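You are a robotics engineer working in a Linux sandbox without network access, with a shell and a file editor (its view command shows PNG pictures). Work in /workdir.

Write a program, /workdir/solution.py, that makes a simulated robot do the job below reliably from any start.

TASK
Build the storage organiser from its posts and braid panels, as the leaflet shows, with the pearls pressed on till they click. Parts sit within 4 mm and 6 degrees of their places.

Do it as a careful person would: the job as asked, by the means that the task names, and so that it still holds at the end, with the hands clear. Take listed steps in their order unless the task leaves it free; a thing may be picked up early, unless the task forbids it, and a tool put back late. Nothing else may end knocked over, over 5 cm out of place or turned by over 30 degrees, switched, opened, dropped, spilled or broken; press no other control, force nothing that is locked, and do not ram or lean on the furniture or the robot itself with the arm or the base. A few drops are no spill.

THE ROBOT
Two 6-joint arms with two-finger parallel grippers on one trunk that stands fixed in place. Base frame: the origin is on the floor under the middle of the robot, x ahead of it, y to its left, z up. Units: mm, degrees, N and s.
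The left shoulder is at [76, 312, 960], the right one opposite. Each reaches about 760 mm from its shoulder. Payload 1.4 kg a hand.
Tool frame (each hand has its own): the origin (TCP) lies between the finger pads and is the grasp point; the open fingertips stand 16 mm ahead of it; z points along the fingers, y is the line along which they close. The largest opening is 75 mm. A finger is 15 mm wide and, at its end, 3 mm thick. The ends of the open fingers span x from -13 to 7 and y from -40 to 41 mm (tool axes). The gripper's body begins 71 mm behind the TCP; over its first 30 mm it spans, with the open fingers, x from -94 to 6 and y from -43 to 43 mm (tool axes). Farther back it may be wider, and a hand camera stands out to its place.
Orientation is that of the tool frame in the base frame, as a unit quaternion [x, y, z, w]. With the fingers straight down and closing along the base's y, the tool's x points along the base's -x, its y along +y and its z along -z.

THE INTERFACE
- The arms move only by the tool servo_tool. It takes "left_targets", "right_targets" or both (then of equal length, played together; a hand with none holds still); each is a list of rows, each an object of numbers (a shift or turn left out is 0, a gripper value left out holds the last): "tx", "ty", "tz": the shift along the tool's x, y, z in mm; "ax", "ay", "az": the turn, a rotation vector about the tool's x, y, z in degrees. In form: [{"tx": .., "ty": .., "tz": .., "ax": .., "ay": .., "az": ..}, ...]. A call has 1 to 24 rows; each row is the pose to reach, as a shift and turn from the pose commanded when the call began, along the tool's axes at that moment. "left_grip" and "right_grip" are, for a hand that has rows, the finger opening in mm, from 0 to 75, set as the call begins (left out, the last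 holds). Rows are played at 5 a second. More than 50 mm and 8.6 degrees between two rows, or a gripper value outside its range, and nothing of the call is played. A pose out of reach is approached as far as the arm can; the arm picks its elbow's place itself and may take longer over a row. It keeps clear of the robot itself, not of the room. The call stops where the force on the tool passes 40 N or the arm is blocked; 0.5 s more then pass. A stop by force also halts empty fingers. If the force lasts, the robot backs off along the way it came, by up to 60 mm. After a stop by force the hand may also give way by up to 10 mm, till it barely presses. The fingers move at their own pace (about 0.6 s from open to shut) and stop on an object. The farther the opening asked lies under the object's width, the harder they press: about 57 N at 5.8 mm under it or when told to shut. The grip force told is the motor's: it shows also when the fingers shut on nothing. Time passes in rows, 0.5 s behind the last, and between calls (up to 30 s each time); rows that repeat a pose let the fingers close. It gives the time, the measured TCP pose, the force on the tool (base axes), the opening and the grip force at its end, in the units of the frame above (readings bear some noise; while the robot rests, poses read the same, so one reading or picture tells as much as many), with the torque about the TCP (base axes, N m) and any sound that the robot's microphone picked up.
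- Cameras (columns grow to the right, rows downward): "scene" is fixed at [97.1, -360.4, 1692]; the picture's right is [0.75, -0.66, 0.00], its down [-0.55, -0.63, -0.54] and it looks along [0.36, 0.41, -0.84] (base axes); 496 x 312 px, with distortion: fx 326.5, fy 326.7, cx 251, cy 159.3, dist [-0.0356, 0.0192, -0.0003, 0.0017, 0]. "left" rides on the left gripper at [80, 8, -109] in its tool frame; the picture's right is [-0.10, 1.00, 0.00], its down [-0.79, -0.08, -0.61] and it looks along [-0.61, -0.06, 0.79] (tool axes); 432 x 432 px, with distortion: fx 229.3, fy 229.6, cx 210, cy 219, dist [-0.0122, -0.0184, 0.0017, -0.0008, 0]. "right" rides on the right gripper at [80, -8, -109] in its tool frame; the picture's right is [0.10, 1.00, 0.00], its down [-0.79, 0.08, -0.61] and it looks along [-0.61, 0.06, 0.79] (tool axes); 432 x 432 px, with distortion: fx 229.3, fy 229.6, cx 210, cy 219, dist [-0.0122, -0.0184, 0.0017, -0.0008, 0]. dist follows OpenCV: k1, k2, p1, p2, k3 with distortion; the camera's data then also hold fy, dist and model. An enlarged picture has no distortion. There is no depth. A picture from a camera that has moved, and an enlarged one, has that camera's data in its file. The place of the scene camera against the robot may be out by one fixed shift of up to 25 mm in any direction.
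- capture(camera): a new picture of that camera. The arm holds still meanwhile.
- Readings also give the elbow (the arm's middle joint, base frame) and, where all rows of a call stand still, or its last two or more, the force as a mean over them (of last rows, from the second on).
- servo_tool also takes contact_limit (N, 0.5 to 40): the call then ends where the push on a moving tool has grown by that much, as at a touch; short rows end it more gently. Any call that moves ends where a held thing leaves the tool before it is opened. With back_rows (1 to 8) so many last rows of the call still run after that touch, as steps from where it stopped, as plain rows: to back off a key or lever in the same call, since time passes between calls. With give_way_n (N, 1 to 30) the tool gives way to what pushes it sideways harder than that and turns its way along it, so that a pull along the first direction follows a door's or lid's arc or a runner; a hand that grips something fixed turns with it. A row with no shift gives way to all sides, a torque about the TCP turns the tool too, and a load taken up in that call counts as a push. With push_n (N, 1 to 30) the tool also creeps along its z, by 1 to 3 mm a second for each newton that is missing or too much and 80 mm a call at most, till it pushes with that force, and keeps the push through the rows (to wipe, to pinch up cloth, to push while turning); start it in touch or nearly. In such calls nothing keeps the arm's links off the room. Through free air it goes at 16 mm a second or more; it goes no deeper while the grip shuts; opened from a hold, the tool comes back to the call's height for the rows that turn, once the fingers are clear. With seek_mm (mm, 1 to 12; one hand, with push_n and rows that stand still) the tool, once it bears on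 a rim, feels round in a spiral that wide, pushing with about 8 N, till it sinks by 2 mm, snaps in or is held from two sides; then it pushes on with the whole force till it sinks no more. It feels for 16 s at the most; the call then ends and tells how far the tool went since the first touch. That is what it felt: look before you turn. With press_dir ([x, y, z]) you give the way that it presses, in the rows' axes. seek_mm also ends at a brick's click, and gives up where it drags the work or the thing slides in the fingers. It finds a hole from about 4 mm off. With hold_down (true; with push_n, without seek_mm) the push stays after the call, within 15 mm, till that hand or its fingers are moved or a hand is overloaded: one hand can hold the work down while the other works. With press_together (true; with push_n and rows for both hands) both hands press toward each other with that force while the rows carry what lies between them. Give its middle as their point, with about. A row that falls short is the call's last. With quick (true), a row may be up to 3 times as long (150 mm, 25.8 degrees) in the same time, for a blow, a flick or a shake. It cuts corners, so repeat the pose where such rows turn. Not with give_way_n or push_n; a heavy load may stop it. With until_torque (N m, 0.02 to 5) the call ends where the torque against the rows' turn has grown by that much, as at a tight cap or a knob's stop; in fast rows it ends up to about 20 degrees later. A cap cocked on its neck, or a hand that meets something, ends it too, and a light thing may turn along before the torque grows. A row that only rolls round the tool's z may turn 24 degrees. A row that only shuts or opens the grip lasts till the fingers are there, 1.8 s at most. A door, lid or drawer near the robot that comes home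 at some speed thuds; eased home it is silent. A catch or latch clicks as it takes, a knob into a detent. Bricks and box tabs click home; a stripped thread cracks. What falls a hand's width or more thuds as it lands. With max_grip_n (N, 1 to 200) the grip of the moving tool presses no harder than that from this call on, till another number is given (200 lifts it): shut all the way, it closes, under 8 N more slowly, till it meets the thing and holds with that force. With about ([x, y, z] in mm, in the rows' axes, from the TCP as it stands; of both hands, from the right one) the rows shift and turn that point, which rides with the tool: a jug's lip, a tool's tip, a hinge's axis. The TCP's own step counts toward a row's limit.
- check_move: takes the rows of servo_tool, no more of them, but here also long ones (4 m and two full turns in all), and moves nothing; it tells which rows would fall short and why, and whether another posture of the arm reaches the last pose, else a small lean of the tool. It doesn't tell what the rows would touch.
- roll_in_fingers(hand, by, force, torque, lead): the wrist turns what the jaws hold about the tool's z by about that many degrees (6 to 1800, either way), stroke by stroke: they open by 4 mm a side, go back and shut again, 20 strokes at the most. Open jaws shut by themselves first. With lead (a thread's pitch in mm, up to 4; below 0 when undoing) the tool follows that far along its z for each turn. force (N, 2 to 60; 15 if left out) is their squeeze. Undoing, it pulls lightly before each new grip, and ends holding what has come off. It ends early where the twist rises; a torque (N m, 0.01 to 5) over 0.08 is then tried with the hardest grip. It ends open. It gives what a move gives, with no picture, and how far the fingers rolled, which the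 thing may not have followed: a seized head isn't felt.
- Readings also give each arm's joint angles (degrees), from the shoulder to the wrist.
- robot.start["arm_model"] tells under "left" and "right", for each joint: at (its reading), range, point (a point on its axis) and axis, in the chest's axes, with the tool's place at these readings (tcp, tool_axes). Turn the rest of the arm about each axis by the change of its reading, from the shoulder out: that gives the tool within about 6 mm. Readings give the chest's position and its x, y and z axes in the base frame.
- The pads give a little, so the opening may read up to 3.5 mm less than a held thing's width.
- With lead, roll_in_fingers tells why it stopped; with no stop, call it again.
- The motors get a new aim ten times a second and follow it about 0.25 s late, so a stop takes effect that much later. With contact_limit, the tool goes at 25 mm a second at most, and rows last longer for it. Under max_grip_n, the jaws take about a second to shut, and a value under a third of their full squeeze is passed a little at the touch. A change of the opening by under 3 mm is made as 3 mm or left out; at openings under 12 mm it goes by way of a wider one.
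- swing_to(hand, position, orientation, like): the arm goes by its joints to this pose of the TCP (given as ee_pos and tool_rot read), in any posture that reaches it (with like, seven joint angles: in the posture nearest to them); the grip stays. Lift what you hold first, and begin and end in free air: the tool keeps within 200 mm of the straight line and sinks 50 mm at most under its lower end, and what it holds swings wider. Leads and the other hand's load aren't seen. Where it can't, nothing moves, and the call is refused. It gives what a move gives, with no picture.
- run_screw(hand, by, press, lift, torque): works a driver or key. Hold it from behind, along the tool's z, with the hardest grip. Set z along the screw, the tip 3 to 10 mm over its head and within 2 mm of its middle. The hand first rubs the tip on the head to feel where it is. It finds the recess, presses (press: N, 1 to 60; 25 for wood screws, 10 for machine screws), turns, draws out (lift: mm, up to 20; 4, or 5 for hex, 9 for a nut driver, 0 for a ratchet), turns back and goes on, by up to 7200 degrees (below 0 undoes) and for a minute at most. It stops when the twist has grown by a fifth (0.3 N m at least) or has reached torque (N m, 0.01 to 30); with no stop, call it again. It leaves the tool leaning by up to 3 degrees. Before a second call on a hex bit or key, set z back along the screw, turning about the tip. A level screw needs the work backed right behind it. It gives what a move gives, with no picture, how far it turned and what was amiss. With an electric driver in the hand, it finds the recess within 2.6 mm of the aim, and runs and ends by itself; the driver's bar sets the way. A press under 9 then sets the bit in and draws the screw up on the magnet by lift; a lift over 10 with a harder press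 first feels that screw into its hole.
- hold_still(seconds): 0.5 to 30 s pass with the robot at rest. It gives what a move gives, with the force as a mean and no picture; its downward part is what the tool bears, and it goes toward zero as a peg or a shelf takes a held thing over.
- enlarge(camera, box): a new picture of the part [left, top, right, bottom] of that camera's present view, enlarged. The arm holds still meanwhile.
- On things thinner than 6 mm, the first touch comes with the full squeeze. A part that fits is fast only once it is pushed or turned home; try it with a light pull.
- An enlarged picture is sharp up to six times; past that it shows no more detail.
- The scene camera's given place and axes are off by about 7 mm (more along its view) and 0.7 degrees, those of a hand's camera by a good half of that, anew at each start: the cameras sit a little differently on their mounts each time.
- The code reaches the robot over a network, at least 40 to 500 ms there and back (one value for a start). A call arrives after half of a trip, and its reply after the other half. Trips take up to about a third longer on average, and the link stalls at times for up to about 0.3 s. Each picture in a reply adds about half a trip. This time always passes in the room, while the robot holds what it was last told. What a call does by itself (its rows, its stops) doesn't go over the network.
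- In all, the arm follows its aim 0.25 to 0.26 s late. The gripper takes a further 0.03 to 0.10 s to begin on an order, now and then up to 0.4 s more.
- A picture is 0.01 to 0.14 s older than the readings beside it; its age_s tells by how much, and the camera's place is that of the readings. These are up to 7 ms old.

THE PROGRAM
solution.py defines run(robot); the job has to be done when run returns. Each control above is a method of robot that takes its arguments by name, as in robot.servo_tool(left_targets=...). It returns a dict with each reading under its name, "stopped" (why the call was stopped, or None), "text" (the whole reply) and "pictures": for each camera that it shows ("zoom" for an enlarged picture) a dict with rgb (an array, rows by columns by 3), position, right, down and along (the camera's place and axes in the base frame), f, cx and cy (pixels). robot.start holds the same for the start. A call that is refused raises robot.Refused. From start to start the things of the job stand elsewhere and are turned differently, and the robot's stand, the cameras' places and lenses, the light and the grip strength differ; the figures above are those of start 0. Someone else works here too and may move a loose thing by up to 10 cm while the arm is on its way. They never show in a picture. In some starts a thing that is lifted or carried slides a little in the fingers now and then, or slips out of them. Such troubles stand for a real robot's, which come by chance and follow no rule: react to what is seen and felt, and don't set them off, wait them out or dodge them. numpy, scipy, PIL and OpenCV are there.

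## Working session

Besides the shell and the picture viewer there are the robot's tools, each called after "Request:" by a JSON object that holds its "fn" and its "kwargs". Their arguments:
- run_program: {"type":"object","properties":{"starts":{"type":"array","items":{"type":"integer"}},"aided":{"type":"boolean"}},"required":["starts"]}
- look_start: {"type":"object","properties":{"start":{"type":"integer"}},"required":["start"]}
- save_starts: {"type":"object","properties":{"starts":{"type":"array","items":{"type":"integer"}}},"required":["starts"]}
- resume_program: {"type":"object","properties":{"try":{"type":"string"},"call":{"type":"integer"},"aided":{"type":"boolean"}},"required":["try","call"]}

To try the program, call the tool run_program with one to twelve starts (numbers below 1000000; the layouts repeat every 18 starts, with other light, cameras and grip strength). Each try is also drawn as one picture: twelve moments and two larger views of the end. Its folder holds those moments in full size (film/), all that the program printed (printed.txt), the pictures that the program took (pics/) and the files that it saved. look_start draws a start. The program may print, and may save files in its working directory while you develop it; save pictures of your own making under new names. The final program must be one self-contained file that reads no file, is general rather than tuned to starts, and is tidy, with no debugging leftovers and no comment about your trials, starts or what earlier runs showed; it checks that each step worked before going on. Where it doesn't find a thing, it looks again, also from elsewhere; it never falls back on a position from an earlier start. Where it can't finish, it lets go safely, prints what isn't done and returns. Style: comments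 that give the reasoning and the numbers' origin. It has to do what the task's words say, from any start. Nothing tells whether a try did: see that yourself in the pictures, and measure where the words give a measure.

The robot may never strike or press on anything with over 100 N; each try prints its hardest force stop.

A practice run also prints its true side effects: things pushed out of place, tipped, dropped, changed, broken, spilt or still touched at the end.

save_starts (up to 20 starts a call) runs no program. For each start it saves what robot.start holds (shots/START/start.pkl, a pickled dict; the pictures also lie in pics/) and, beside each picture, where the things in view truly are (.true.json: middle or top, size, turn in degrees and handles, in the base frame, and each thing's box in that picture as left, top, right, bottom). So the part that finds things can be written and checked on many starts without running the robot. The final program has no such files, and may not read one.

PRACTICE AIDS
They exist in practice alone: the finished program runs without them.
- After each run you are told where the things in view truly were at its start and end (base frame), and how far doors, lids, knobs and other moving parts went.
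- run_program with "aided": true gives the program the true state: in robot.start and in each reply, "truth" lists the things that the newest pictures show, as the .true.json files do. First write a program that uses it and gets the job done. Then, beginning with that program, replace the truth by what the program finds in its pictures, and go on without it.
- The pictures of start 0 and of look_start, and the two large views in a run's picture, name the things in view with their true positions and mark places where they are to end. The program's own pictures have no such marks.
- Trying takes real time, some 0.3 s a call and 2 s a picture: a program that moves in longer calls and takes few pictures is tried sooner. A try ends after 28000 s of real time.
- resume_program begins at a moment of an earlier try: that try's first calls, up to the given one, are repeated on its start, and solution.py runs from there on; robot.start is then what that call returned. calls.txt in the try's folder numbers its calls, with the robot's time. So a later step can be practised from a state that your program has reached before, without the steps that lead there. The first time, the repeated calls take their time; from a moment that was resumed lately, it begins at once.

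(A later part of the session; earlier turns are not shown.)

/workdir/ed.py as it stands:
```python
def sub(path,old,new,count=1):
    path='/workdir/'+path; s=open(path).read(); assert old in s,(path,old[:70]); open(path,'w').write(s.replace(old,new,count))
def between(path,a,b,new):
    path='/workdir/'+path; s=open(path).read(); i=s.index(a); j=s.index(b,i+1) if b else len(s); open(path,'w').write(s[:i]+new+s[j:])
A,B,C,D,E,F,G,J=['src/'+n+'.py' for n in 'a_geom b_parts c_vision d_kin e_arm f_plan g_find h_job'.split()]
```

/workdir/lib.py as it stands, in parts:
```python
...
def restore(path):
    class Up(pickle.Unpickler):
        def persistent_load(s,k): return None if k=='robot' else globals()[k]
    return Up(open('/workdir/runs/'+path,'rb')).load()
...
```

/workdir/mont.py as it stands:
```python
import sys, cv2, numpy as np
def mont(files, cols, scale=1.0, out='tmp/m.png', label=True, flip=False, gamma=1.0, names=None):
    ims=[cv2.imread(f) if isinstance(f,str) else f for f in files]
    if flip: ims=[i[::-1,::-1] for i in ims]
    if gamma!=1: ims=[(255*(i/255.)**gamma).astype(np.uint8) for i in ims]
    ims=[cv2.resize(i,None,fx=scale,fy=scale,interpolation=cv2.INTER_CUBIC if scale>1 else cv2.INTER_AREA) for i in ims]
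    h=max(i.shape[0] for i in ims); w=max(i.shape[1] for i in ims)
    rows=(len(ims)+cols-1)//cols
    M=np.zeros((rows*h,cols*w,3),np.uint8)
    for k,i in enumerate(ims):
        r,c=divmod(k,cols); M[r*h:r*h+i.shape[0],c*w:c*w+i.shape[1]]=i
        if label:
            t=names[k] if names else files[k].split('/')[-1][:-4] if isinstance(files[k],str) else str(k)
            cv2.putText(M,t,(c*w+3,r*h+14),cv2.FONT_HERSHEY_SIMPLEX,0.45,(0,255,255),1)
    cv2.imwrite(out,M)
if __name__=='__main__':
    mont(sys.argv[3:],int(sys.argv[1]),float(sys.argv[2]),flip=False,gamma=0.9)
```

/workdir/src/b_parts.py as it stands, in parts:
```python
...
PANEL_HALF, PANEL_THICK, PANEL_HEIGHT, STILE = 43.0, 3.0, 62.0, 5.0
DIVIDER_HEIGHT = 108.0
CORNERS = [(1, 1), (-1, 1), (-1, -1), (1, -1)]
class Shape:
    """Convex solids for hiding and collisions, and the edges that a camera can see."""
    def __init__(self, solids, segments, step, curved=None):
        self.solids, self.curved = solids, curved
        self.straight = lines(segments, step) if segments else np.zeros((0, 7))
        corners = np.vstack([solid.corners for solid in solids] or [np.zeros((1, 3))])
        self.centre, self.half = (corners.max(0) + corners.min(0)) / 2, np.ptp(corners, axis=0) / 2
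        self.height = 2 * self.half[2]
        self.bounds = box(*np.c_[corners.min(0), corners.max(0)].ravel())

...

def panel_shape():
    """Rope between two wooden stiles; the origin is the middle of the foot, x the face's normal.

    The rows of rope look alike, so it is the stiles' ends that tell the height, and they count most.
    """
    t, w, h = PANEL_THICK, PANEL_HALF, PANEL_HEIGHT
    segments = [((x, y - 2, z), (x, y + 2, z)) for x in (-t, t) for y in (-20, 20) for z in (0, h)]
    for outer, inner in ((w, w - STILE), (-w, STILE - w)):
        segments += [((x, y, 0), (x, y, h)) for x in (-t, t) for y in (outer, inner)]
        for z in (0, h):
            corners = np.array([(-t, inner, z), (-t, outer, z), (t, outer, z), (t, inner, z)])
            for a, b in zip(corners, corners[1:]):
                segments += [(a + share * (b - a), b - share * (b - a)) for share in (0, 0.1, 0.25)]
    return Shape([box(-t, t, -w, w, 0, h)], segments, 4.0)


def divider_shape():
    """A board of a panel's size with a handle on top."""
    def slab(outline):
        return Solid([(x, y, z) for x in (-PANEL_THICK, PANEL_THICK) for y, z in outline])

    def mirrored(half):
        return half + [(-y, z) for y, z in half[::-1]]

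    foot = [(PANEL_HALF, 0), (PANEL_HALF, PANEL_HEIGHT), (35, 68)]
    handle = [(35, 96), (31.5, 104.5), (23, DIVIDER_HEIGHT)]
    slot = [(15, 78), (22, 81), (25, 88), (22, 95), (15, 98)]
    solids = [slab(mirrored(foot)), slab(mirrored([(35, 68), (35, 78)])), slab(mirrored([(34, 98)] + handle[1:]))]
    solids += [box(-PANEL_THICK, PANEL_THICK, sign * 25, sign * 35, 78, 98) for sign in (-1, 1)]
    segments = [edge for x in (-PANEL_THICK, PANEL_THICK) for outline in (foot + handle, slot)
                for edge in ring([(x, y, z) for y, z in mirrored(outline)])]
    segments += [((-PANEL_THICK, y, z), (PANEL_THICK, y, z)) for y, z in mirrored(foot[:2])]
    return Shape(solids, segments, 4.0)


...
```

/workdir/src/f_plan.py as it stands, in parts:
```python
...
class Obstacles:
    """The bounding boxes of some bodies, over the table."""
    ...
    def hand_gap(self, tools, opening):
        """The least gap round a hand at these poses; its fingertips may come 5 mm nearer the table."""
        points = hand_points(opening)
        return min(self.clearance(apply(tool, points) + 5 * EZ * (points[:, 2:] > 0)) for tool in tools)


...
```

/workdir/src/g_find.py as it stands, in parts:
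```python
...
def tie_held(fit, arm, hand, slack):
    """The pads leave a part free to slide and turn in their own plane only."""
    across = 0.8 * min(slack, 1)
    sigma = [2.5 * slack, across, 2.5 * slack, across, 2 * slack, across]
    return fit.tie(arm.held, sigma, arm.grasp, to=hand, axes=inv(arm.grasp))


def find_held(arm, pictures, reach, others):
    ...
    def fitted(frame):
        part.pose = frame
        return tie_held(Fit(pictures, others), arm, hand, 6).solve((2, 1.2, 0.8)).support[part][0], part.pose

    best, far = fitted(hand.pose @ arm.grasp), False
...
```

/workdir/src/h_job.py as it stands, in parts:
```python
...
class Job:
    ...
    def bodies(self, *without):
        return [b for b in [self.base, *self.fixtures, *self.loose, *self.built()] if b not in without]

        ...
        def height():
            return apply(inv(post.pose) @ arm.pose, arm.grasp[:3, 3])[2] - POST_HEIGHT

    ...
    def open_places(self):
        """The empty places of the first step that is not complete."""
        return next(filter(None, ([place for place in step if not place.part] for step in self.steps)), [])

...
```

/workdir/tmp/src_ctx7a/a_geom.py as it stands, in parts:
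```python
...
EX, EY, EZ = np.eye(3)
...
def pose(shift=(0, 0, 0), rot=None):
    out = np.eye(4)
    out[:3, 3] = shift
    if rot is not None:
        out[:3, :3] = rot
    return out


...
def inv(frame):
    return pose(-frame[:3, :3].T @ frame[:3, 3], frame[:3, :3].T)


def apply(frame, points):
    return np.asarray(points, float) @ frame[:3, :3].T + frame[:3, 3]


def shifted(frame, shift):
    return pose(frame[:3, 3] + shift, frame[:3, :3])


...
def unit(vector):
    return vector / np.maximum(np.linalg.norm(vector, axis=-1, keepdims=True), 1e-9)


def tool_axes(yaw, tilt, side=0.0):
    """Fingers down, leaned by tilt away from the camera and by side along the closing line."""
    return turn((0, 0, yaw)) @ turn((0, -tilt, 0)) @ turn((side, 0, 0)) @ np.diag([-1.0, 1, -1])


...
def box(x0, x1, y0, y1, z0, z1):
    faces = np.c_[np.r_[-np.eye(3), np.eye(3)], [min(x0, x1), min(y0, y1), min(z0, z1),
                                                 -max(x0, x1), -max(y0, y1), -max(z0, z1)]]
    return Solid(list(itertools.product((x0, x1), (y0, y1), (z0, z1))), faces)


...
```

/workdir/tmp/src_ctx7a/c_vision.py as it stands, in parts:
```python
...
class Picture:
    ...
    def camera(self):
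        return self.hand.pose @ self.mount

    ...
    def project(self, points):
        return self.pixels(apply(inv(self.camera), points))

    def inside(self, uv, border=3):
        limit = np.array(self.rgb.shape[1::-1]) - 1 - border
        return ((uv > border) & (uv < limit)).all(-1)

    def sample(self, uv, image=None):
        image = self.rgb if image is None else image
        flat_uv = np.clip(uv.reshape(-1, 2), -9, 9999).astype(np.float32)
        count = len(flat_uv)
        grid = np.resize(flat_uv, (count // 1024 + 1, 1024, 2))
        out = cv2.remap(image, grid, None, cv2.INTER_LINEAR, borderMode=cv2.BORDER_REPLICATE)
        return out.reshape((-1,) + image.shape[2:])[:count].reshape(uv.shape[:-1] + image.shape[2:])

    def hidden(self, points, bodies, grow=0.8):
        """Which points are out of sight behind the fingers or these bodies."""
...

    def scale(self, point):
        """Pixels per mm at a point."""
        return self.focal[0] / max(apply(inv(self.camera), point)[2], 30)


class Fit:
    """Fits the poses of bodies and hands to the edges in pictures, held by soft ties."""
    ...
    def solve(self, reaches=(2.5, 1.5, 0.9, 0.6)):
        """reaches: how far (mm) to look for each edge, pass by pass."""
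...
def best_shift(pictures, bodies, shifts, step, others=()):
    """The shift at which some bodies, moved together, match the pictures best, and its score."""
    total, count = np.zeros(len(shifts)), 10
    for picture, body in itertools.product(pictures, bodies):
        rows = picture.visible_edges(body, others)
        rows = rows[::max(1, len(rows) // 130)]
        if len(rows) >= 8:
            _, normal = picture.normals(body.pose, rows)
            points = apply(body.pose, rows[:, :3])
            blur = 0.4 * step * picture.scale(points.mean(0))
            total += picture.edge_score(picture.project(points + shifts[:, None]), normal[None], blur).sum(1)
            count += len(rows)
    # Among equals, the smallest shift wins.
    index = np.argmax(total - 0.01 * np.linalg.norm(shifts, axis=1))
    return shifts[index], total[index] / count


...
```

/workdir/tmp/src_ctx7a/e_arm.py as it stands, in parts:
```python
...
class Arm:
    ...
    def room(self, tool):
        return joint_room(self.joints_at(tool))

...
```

View /workdir/tmp/m.png

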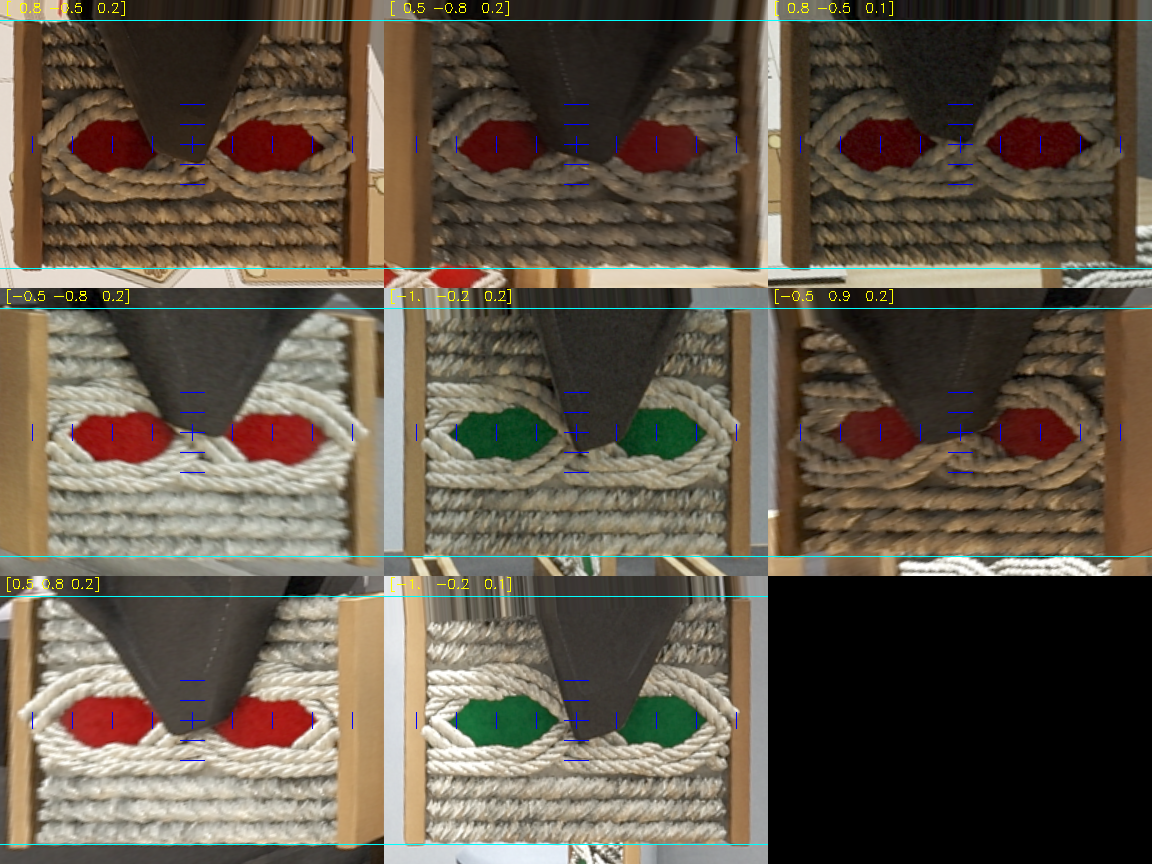

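```bash
cd /workdir && cat > tmp/p.py <<'E'
from ed import *
between(B,'def panel_shape():','def divider_shape():','''def panel_shape():
    """Rope between two wooden stiles; the origin is the middle of the foot, x the face's normal.

    The rows of rope look alike, so it is the stiles' ends and the two leaves that tell the height.
    """
    t, w, h = PANEL_THICK, PANEL_HALF, PANEL_HEIGHT
    segments = [((x, y - 2, z), (x, y + 2, z)) for x in (-t, t) for y in (-20, 20) for z in (0, h)]
    for outer, inner in ((w, w - STILE), (-w, STILE - w)):
        segments += [((x, y, 0), (x, y, h)) for x in (-t, t) for y in (outer, inner)]
        for z in (0, h):
            corners = np.array([(-t, inner, z), (-t, outer, z), (t, outer, z), (t, inner, z)])
            for a, b in zip(corners, corners[1:]):
                segments += [(a + share * (b - a), b - share * (b - a)) for share in (0, 0.1, 0.25)]
    leaves = []
    for face, y, up in itertools.product((-1, 1), (-LEAF_Y, LEAF_Y), (-1, 1)):
        z = h / 2 + up * LEAF_HALF
        segments += [((face * t, y - half, z), (face * t, y + half, z), face * up) for half in (4, 7)]
        leaves += [(face * t, y + along, h / 2 + up * above) for along, above in
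                   [(-9, 1), (9, 1), (-5, 4), (5, 4), (0, 5), (0, 2)]]
    shape = Shape([box(-t, t, -w, w, 0, h)], segments, 4.0)
    shape.leaves = np.array(leaves)
    return shape


''')
sub(B,'DIVIDER_HEIGHT = 108.0','LEAF_Y, LEAF_HALF = 18.5, 6.2    # a leaf\'s middle from the panel\'s, and half its height\nDIVIDER_HEIGHT = 108.0')
sub(B,'self.solids, self.curved = solids, curved','self.solids, self.curved, self.leaves = solids, curved, np.zeros((0, 3))')
sub(C,'''    def scale(self, point):''','''    def leaf_match(self, body, shifts, others):
        """For each shift of a body, how many of the points on its leaves show red or green; and of how many."""
        eye, points = apply(inv(body.pose), self.camera[:3, 3]), body.shape.leaves
        points = apply(body.pose, points[points[:, 0] * unit(eye)[0] > 0.8])
        if len(points):
            points = points[self.inside(self.project(points)) & ~self.hidden(points, [o for o in others if o is not body])]
        if not len(points):
            return np.zeros(len(shifts)), 0
        red, green, _ = np.moveaxis(np.log(self.sample(self.project(points + shifts[:, None])) + 10), -1, 0)
        return np.clip(np.maximum(red - green - 0.5, green - red - 0.2) / 0.4, 0, 1).sum(1), len(points)

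    def scale(self, point):''')
sub(C,'''            count += len(rows)
''','''            vivid, points = picture.leaf_match(body, shifts, others)
            total, count = total + 2 * vivid, count + len(rows) + 2 * points
''')
sub(G,'''        return tie_held(Fit(pictures, others), arm, hand, 6).solve((2, 1.2, 0.8)).support[part][0], part.pose
''','''        share = tie_held(Fit(pictures, others), arm, hand, 6).solve((2, 1.2, 0.8)).support[part][0]
        vivid, points = pictures[-1].leaf_match(part, np.zeros((1, 3)), others)
        return share - (points - vivid[0]) / 50, part.pose
''')
E
python3 tmp/p.py; for s in 7 15; do (timeout 280 python3 tmp/insp.py 028_start$s > tmp/new$s.txt 2>&1 &) ; done; sleep 60; cat tmp/new7.txt|tail -5; cat tmp/new15.txt | cut -c1-150 | grep -E " (3[2-9]|4[78]|5[013489]|60). "
```

```text
   start7 462 red 0.88 983 0.81 213 [-1.4  1.8  6.  -0.6  2.2 -0. ] [23.3 22.6] 1.7s
   start7 465 red 0.85 912 0.86 222 [-0.4  0.4  0.2  0.1  0.7  0.1] [ 7.3 11.1] 1.6s
   start7 471 red 0.82 819 0.80 175 [-0.4  1.  -0.2  0.6  0.  -0.4] [-7.7 -2.7] 1.5s
   start7 475 red 0.87 906 0.82 216 [ 0.3 -0.4 -0.1 -0.1 -0.   0.3] [4.8 5.1] 1.5s
   start7 480 red 0.83 819 0.81 166 [-0.2  0.4  0.4  0.   0.  -0.2] [-13.1  -9. ] 1.5s
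   start15 320 red 0.91 1156 0.82 219 [ 0.3 -1.9 -0.8 -4.  -0.2 -0.2] [26.2 20.1] 2.6s
   start15 323 red 0.90 1076 0.83 240 [-0.5  0.4  0.3  0.1  0.8 -0.1] [6.8 6.2] 2.1s
   start15 330 red 0.90 932 0.79 183 [ 0.4 -0.8 -0.2 -0.4 -0.2  0.2] [-10.2 -10.4] 1.7s
   start15 352 red 0.89 1196 0.87 225 [-0.5  0.3  4.7 -0.1  1.1 -0.4] [26.3 26.4] 1.9s
   start15 356 red 0.87 1049 0.81 203 [ 0.1  0.2 -0.1  0.2 -0.   0.1] [6.9 6.2] 1.8s
   start15 361 red 0.90 1032 0.76 159 [-0.  -0.2  0.4 -0.4 -0.  -0.1] [-7.3 -7.1] 1.6s
   start15 382 red 0.90 980 0.79 209 [ 0.1 -3.9  0.6 -1.8 -0.2  0.1] [20.8 18.2] 1.7s
   start15 386 red 0.91 883 0.86 241 [ 0.6  1.6 -0.9 -0.5  0.1  0.1] [5.3 2.1] 1.4s
   start15 392 red 0.90 884 0.85 228 [-0.  -2.3 -6.6 -3.4  0.1  0. ] [ 2.6 -5.4] 1.7s
   start15 398 red 0.87 817 0.83 177 [ 0.1  0.1  0.3 -0.1  0.1  0.1] [-14.8 -18.7] 1.4s
   start15 474 red 0.89 861 0.76 210 [-1.  -4.9 -3.  -7.4  0.5  0.2] [24.7 13.5] 1.4s
   start15 479 red 0.89 814 0.74 204 [ 0.3  0.  -0.1 -0.2 -0.1 -0.4] [6.9 5.8] 1.3s
   start15 485 red 0.89 727 0.72 159 [ 0.  -0.5  0.1  0.3  0.  -0. ] [-8.8 -9.3] 1.5s
   start15 503 gre 0.91 899 0.80 213 [-1.1  1.1  4.2  0.6  0.6  0.3] [23.2 23.6] 1.3s
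   start15 507 gre 0.94 833 0.81 237 [ 0.2  0.1  0.3  0.2 -0.2 -0.1] [5.9 7.3] 1.7s
   start15 512 gre 0.92 707 0.78 185 [ 0.  -0.5 -0.2 -0.3 -0.   0.1] [-8.7 -9.1] 1.3s
   start15 534 gre 0.88 948 0.80 205 [ 0.2  2.   3.1 -0.3  0.7  0.4] [24.1 23.9] 2.1s
   start15 537 gre 0.87 833 0.81 227 [-0.2  0.   0.1 -0.1  0.1 -0.2] [7.2 4.9] 1.4s
   start15 541 gre 0.87 725 0.80 180 [-0.1  0.5  0.3 -0.1 -0.1 -0.2] [-5.6 -6.5] 1.4s
   start15 583 div 0.81 857 0.85 220 [  2.1   9.5 -16.2   1.1  -0.9  -0.2] [1.4 3.8] 1.4s
   start15 590 div 0.77 644 0.78 217 [-0.3  9.6 -1.   5.3  0.3  0.1] [  2.  -10.3] 1.3s
   start15 600 div 0.83 762 0.73 202 [ 0.3  0.4 -0.6  0.2 -0.2  0. ] [  4.  -10.2] 1.3s
   start15 606 div 0.85 788 0.75 208 [ 0.1  0.  -0.5 -0.1 -0.1 -0. ] [ 6.8 -8.8] 1.5s
```

```bash
cd /workdir && timeout 280 python3 tmp/insp.py 028_start7 445 >/dev/null; python3 -c "
import cv2; im=cv2.imread('tmp/m.png'); cv2.imwrite('tmp/m.png',im[500:,:1500])"
```

```text
(no output)
```

View /workdir/tmp/m.png

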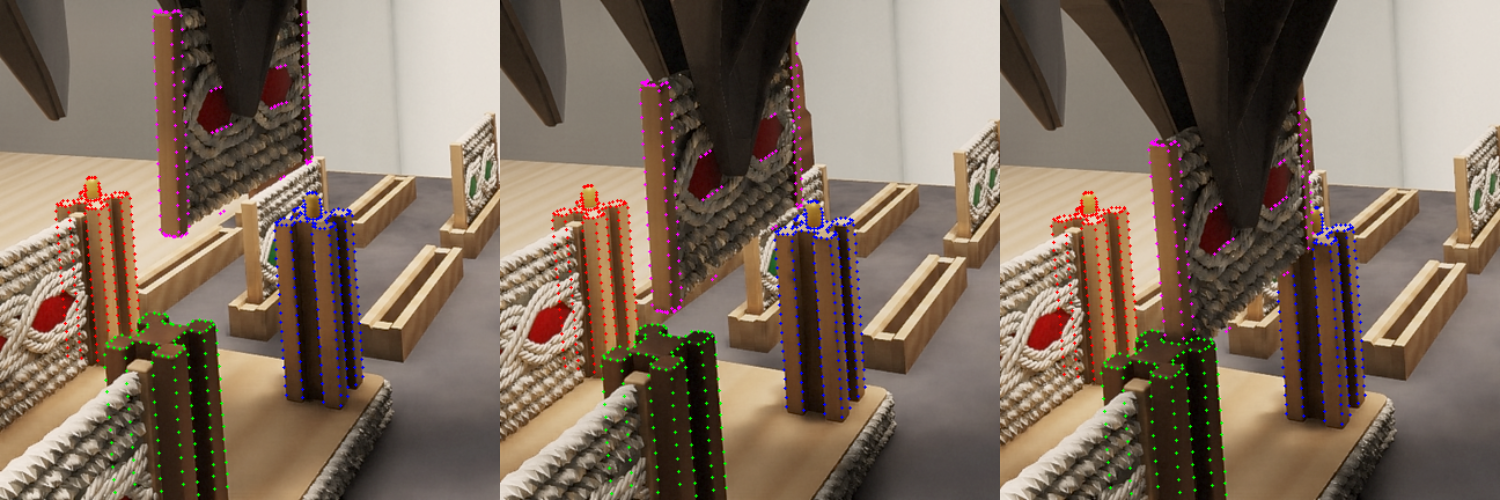

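```bash
cd /workdir
cat tmp/v5.py
```

```text
from lib import *
import sys,time
cv2.setNumThreads(1)
for s in map(int,sys.argv[1:]):
    job,W,Z=surveyed(s); b=job.base.pose; t0=time.time()
    board=outline(W,BOARD,[b@flat(0,0,-16,y) for y in (0,-3,3)],grid(100,10))
    leaf=outline(W,LEAFLET,[b@flat(230,0,-19,y)@pose(rot=turn((0,30,0))) for y in range(-18,19,6)],grid(70,10,second_reach=220))
    print(s,six_of(inv(b)@board.pose).round(1),six_of(inv(b)@leaf.pose).round(1),round(time.time()-t0)); board.pose[2,3]=BOARD_Z
    plates=[board,job.base]+job.fixtures; known=plates[1:]+[leaf]; DEBUG2.clear()
    parts,stands=detect(W+Z,[p.kind for p in job.places],apply(b,grid(280,4,second_reach=470)),plates,known)
    T=truth(s); off=b[:3,3]-[t['centre'] for t in T if 'base' in t['name']][0]; off[2]=0
    out=[]
    for p in parts:
        c=apply(p.pose,p.shape.centre)-off; t=min(T,key=lambda t:np.linalg.norm(t['centre']-c)); e=c-t['centre']
        ok=np.linalg.norm(e)<25
        if not ok and p.kind=='pearl': out.append('pearl?%s'%c.round().astype(int).tolist()); continue
        bad=not ok or np.abs(e).max()>3.5 or (t['tilt']>45)!=(lean_of(p.pose)>45) or ('corner' in t['name'])!=(p.kind=='light post')
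        out.append('%s%.1f'%(p.kind[0],p.shade)+(' BAD%s'%e.round().tolist() if bad else '')+(' yaw %d/%d'%(t['yaw'],np.degrees(np.arctan2(p.pose[1,2],p.pose[0,2]))) if t['tilt']>45 else ''))
    print('  ',len(parts),len(stands),'time',round(time.time()-t0),'tries',len(DEBUG2),out)
    print('   low',sorted(max(d[4])[0] for d in DEBUG2 if d[3])[:4],'fails',sorted([max(d[4]) for d in DEBUG2 if not d[3] and d[4]])[::-1][:4])
    job.loose=parts; job.fixtures+=[board,leaf]+stands; job.board=board; dump(job,'021_start%d/job2.pkl'%s)
```

```bash
cd /workdir && (timeout 280 python3 tmp/v5.py 1 3 4 7 > tmp/a.txt 2>&1 &); timeout 280 python3 tmp/v5.py 8 9 13 15 > tmp/b.txt 2>&1; sleep 5; cat tmp/a.txt tmp/b.txt | grep -v "^[0-9]" | cut -c1-330
```

```text
   17 7 time 19 tries 17 ['pearl?[461, 266, 759]', 'l0.4', 'l0.3', 'p0.0 yaw 155/-114', 'pearl?[459, 387, 760]', 'l0.3', 'd-0.1', 'p0.0 yaw 75/-15', 'l0.3', 'd0.0', 'r1.6', 'd-0.2', 'g-1.4', 'r1.1', 'g-1.2', 'r1.1', 'r1.7']
   low [0.59, 0.6, 0.64, 0.66] fails []
   17 7 time 20 tries 18 ['p0.0 yaw 151/61', 'l0.2', 'l0.3', 'l0.3', 'pearl?[405, 231, 760]', 'p0.0 yaw -101/169', 'l0.3', 'd0.0', 'd-0.1', 'r1.5', 'd-0.1', 'g-1.2', 'r1.4', 'r1.1', 'g-1.3', 'pearl?[659, 400, 761]', 'r1.6']
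   low [0.52, 0.58, 0.58, 0.59] fails [(0.45, 'dark ', 0)]
   17 7 time 16 tries 17 ['pearl?[439, 517, 759]', 'pearl?[605, 181, 762]', 'p0.0 yaw -122/147', 'd-0.2 yaw 113/22', 'p0.0 yaw -178/92', 'l0.3', 'l0.1 yaw -140/-50', 'l0.3', 'r1.4', 'l0.2', 'd-0.1', 'g-1.1', 'r1.0', 'd0.0', 'g-1.2', 'r0.9', 'r1.5']
   low [0.57, 0.61, 0.64, 0.64] fails []
   17 7 time 18 tries 21 ['pearl?[359, 224, 760]', 'p0.0 yaw -7/-98', 'l0.2', 'l0.2', 'l0.3', 'p0.0 yaw -117/152', 'pearl?[426, 107, 760]', 'r1.1', 'd-0.2', 'd0.0', 'g-0.7', 'r0.6', 'g-0.7', 'l0.0 yaw 111/20', 'd-0.2', 'r1.1', 'r0.7']
   low [0.51, 0.52, 0.53, 0.53] fails [(0.36, 'green', 0), (0.32, 'dark ', 1)]
   17 7 time 19 tries 17 ['pearl?[390, 439, 759]', 'p0.0 yaw 119/29', 'p0.0 yaw -52/-141', 'l0.4', 'l0.4', 'l0.5', 'd0.0', 'l0.4', 'd-0.1', 'r1.4', 'pearl?[687, 298, 755]', 'g-1.1', 'r1.2', 'g-0.9', 'r0.8', 'd-0.1', 'r1.6']
   low [0.57, 0.6, 0.6, 0.63] fails []
   16 7 time 32 tries 36 ['p0.0 yaw -134/135', 'p0.0 yaw 9/-81', 'l0.2', 'pearl?[333, 7, 760]', 'l0.3', 'l0.2', 'l0.2', 'd-0.1 BAD[7.0, -1.0, -4.0]', 'd0.0', 'r1.7', 'd-0.2', 'g-1.3', 'r1.1', 'r1.6', 'g-1.1', 'r1.0']
   low [0.58, 0.58, 0.59, 0.62] fails [(0.5, 'pearl', 1), (0.49, 'pearl', 1), (0.47, 'pearl', 1), (0.47, 'pearl', 1)]
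   17 7 time 22 tries 24 ['pearl?[510, 403, 760]', 'l0.4', 'p0.0 yaw -55/-145', 'pearl?[261, 302, 751]', 'd0.0', 'l0.3', 'l0.3', 'l0.3', 'r1.6', 'r1.1', 'g-1.1', 'g-1.1', 'r1.7', 'd-0.1', 'd-0.1', 'r1.1', 'p0.0']
   low [0.56, 0.6, 0.63, 0.63] fails [(0.39, 'pearl', 1)]
   17 7 time 16 tries 17 ['p0.0 yaw 104/13', 'p0.0 yaw -74/-164', 'p0.0 yaw -9/-98', 'l0.4 BAD[0.0, 61.0, -2.0]', 'l0.4', 'l0.4', 'pearl?[588, 386, 759]', 'l0.3', 'r1.1', 'g-0.8', 'd-0.1', 'd-0.0', 'd0.0', 'r0.9', 'g-1.0', 'r0.7', 'r1.4']
   low [0.55, 0.56, 0.58, 0.6] fails []
```

```bash
cd /workdir && cat > tmp/a.py <<'E'
from lib import *
job=restore('028_start3/state363.pkl'); arm=job.right
print(job.base.pose[:3,3], arm.calibration.errors[-1].values[:12])
place=job.open_places()[0]; part=[p for p in job.loose if p.kind=='red panel'][0]
obs=Obstacles(job.bodies(part)); F=job.base.pose@place.frame
for dx in (0,-8):
 for k in (90,-90):
  for tilt in (-45,-38,-31,32,39,46,53,60):
    row=[]
    for y in (-22,0,22):
      for depth in (14,7):
        t=F@pose((0,y,62-depth),tool_axes(k,tilt)); ts=[shifted(t,h*EZ) for h in (0,40,88)]
        row.append('%d/%d/%d'%(min(arm.room(shifted(x,dx*EX)) for x in ts),obs.hand_gap(ts,18),obs.hand_gap([shifted(t,20*EZ)],18)))
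    if max(int(r.split('/')[0]) for r in row)>0: print(dx,k,tilt,row)
E
timeout 200 python3 tmp/a.py
```

```text
[417.05  67.85 766.22] [-0.06  1.02  0.83 -1.   -0.42 -1.25 -1.19 -1.37  4.37 -0.34 -0.54 -0.  ]
0 90 39 ['7/-1/8', '6/1/11', '0/1/19', '-2/8/22', '-6/0/0', '-6/0/0']
0 90 46 ['15/-5/2', '14/-3/9', '11/-6/3', '10/-6/10', '6/-3/0', '5/0/0']
0 90 53 ['20/-3/-3', '20/-3/-3', '17/-6/-6', '17/-6/-6', '14/-2/-2', '13/-3/3']
0 90 60 ['25/-7/-5', '24/-5/-5', '22/-7/-7', '22/-7/-7', '20/-2/-2', '19/-3/-2']
-8 90 39 ['10/-1/8', '9/1/11', '4/1/19', '3/8/22', '-6/0/0', '-6/0/0']
-8 90 46 ['17/-5/2', '16/-3/9', '13/-6/3', '12/-6/10', '9/-3/0', '8/0/0']
-8 90 53 ['22/-3/-3', '21/-3/-3', '19/-6/-6', '19/-6/-6', '16/-2/-2', '15/-3/3']
-8 90 60 ['26/-7/-5', '26/-5/-5', '24/-7/-7', '23/-7/-7', '21/-2/-2', '21/-3/-2']
```

```bash
cd /workdir; wc -l src/*.py; cat build.py; cat exp/common.py; cat exp/main.py; ls runs | tail -20
```

```text
   135 src/a_geom.py
   185 src/b_parts.py
   299 src/c_vision.py
   201 src/d_kin.py
   156 src/e_arm.py
   181 src/f_plan.py
   305 src/g_find.py
   838 src/h_job.py
  2300 total
import sys,glob
out=''.join(open(f).read() for f in sorted(glob.glob('/workdir/src/[a-y]_*.py')))
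for f in sys.argv[1:]: out+='\n\n'+open(f).read()
open('/workdir/solution.py','w').write(out); compile(out,'s','exec'); print(len(out.splitlines()),'lines')
import pickle, os, time
np.set_printoptions(precision=1,suppress=True,linewidth=200)
LOG=open('log.txt','w'); COUNT=[0,0]
def P(*a): print(*[round(float(x),2) if isinstance(x,(float,np.floating)) else x for x in a],file=LOG,flush=True)
def dbg(pic,bodies,name,others=()):
    scale=1.25
    im=cv2.resize((255*(pic.rgb[...,::-1]/255.)**.7).astype(np.uint8),None,fx=scale,fy=scale,interpolation=cv2.INTER_CUBIC)
    cols=[(0,255,0),(0,0,255),(255,0,255),(255,255,0),(255,0,0)]
    for i,b in enumerate(bodies):
        for u,v in pic.project(apply(b.pose,pic.visible_edges(b,list(bodies)+list(others))[:,:3])):
            cv2.circle(im,(int(round((u+.5)*scale-.5)),int(round((v+.5)*scale-.5))),1,cols[i%5],-1)
    cv2.imwrite(name+'.jpg',im[::-1,::-1])
def _trace(self,what,pic,bodies,*a):
    P('  ',COUNT[0],what,*a)
    for i,p in enumerate(pic or []): dbg(p,bodies,'d%04d%s'%(COUNT[0],'abcdefghij'[i]),[q.hand for q in pic])
Job.trace=_trace
class Counted:
    def __init__(s,r): s.r=r; s.start=r.start; s.Refused=r.Refused
    def __getattr__(s,n):
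        f=getattr(s.r,n)
        def g(**k):
            COUNT[0]+=1; r=f(**k)
            odd=[l[:200] for l in r['text'].split('\n') if l and not l.startswith(('t:','left_','right_','chest','stops so far','left joints allow','right joints allow'))]
            if odd and n not in ('capture','enlarge'): P('  !',COUNT[0],n,odd)
            return r
        return g
def save(job):
    G={id(v):k for k,v in globals().items() if isinstance(v,(Shape,type)) and getattr(v,'__module__','')==Job.__module__}
    class Pk(pickle.Pickler):
        def persistent_id(s,o): return 'robot' if o is job.robot else G.get(id(o))
    with open('state%d.pkl'%COUNT[0],'wb') as f: Pk(f).dump(job)
    P('== saved',COUNT[0],round(time.process_time()),round(time.time()-T0))
def restore(robot,path):
    class Up(pickle.Unpickler):
        def persistent_load(s,k): return robot if k=='robot' else globals()[k]
    COUNT[0]=int(path.split('state')[1][:-4])
    job=Up(open('/workdir/runs/'+path,'rb')).load()
    for a in job.arms: a.home=pose((300, 400 * a.side, 1000), tool_axes(0, 0))
    for b in job.bodies(): b.__dict__.setdefault('stand',None); b.__dict__.setdefault('home',b.pose)
    for a in job.arms: a.__dict__.setdefault('failed_at',[])
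    job.aim=None
    for p in job.loose:
        if p.shape in (PANEL,DIVIDER) and not p.stand:
            p.stand=min([b for b in job.fixtures if b.shape is STAND],key=lambda b:np.linalg.norm(b.pose[:3,3]-p.pose[:3,3])); p.stand.pose=flat(*p.pose[:3,3],yaw_of(p.pose))
    return job
T0=time.time()
RESUME=None
LIMIT=1000; MOST_SETBACKS=6
def run(robot):
    job=restore(Counted(robot),RESUME) if RESUME else Job(Counted(robot))
    step=Job.step
    def logged(self):
        if not any(a.held for a in self.arms):
            save(self)
            if COUNT[0]>LIMIT: raise Stuck('limit')
        step(self)
    Job.step=logged
    try: job.build(); save(job); print('done; setbacks',job.setbacks,COUNT[0],round(time.process_time()))
    except Stuck as e: print('STUCK',e,COUNT[0],job.setbacks,len(job.built())); P('STUCK',e)
    if COUNT[0]<=LIMIT: job.withdraw()
    import resource
    P('END',[pl.kind for pl in job.places if not pl.part],resource.getrusage(0).ru_maxrss>>10,'MB')
022_start4
022_start8
023_start8
024_start0
024_start15
024_start4
024_start7
024_start8
024_start9
025_start8
026_start0
026_start3
026_start7
027_start0
028_start15
028_start3
028_start4
028_start7
028_start8
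028_start9
```

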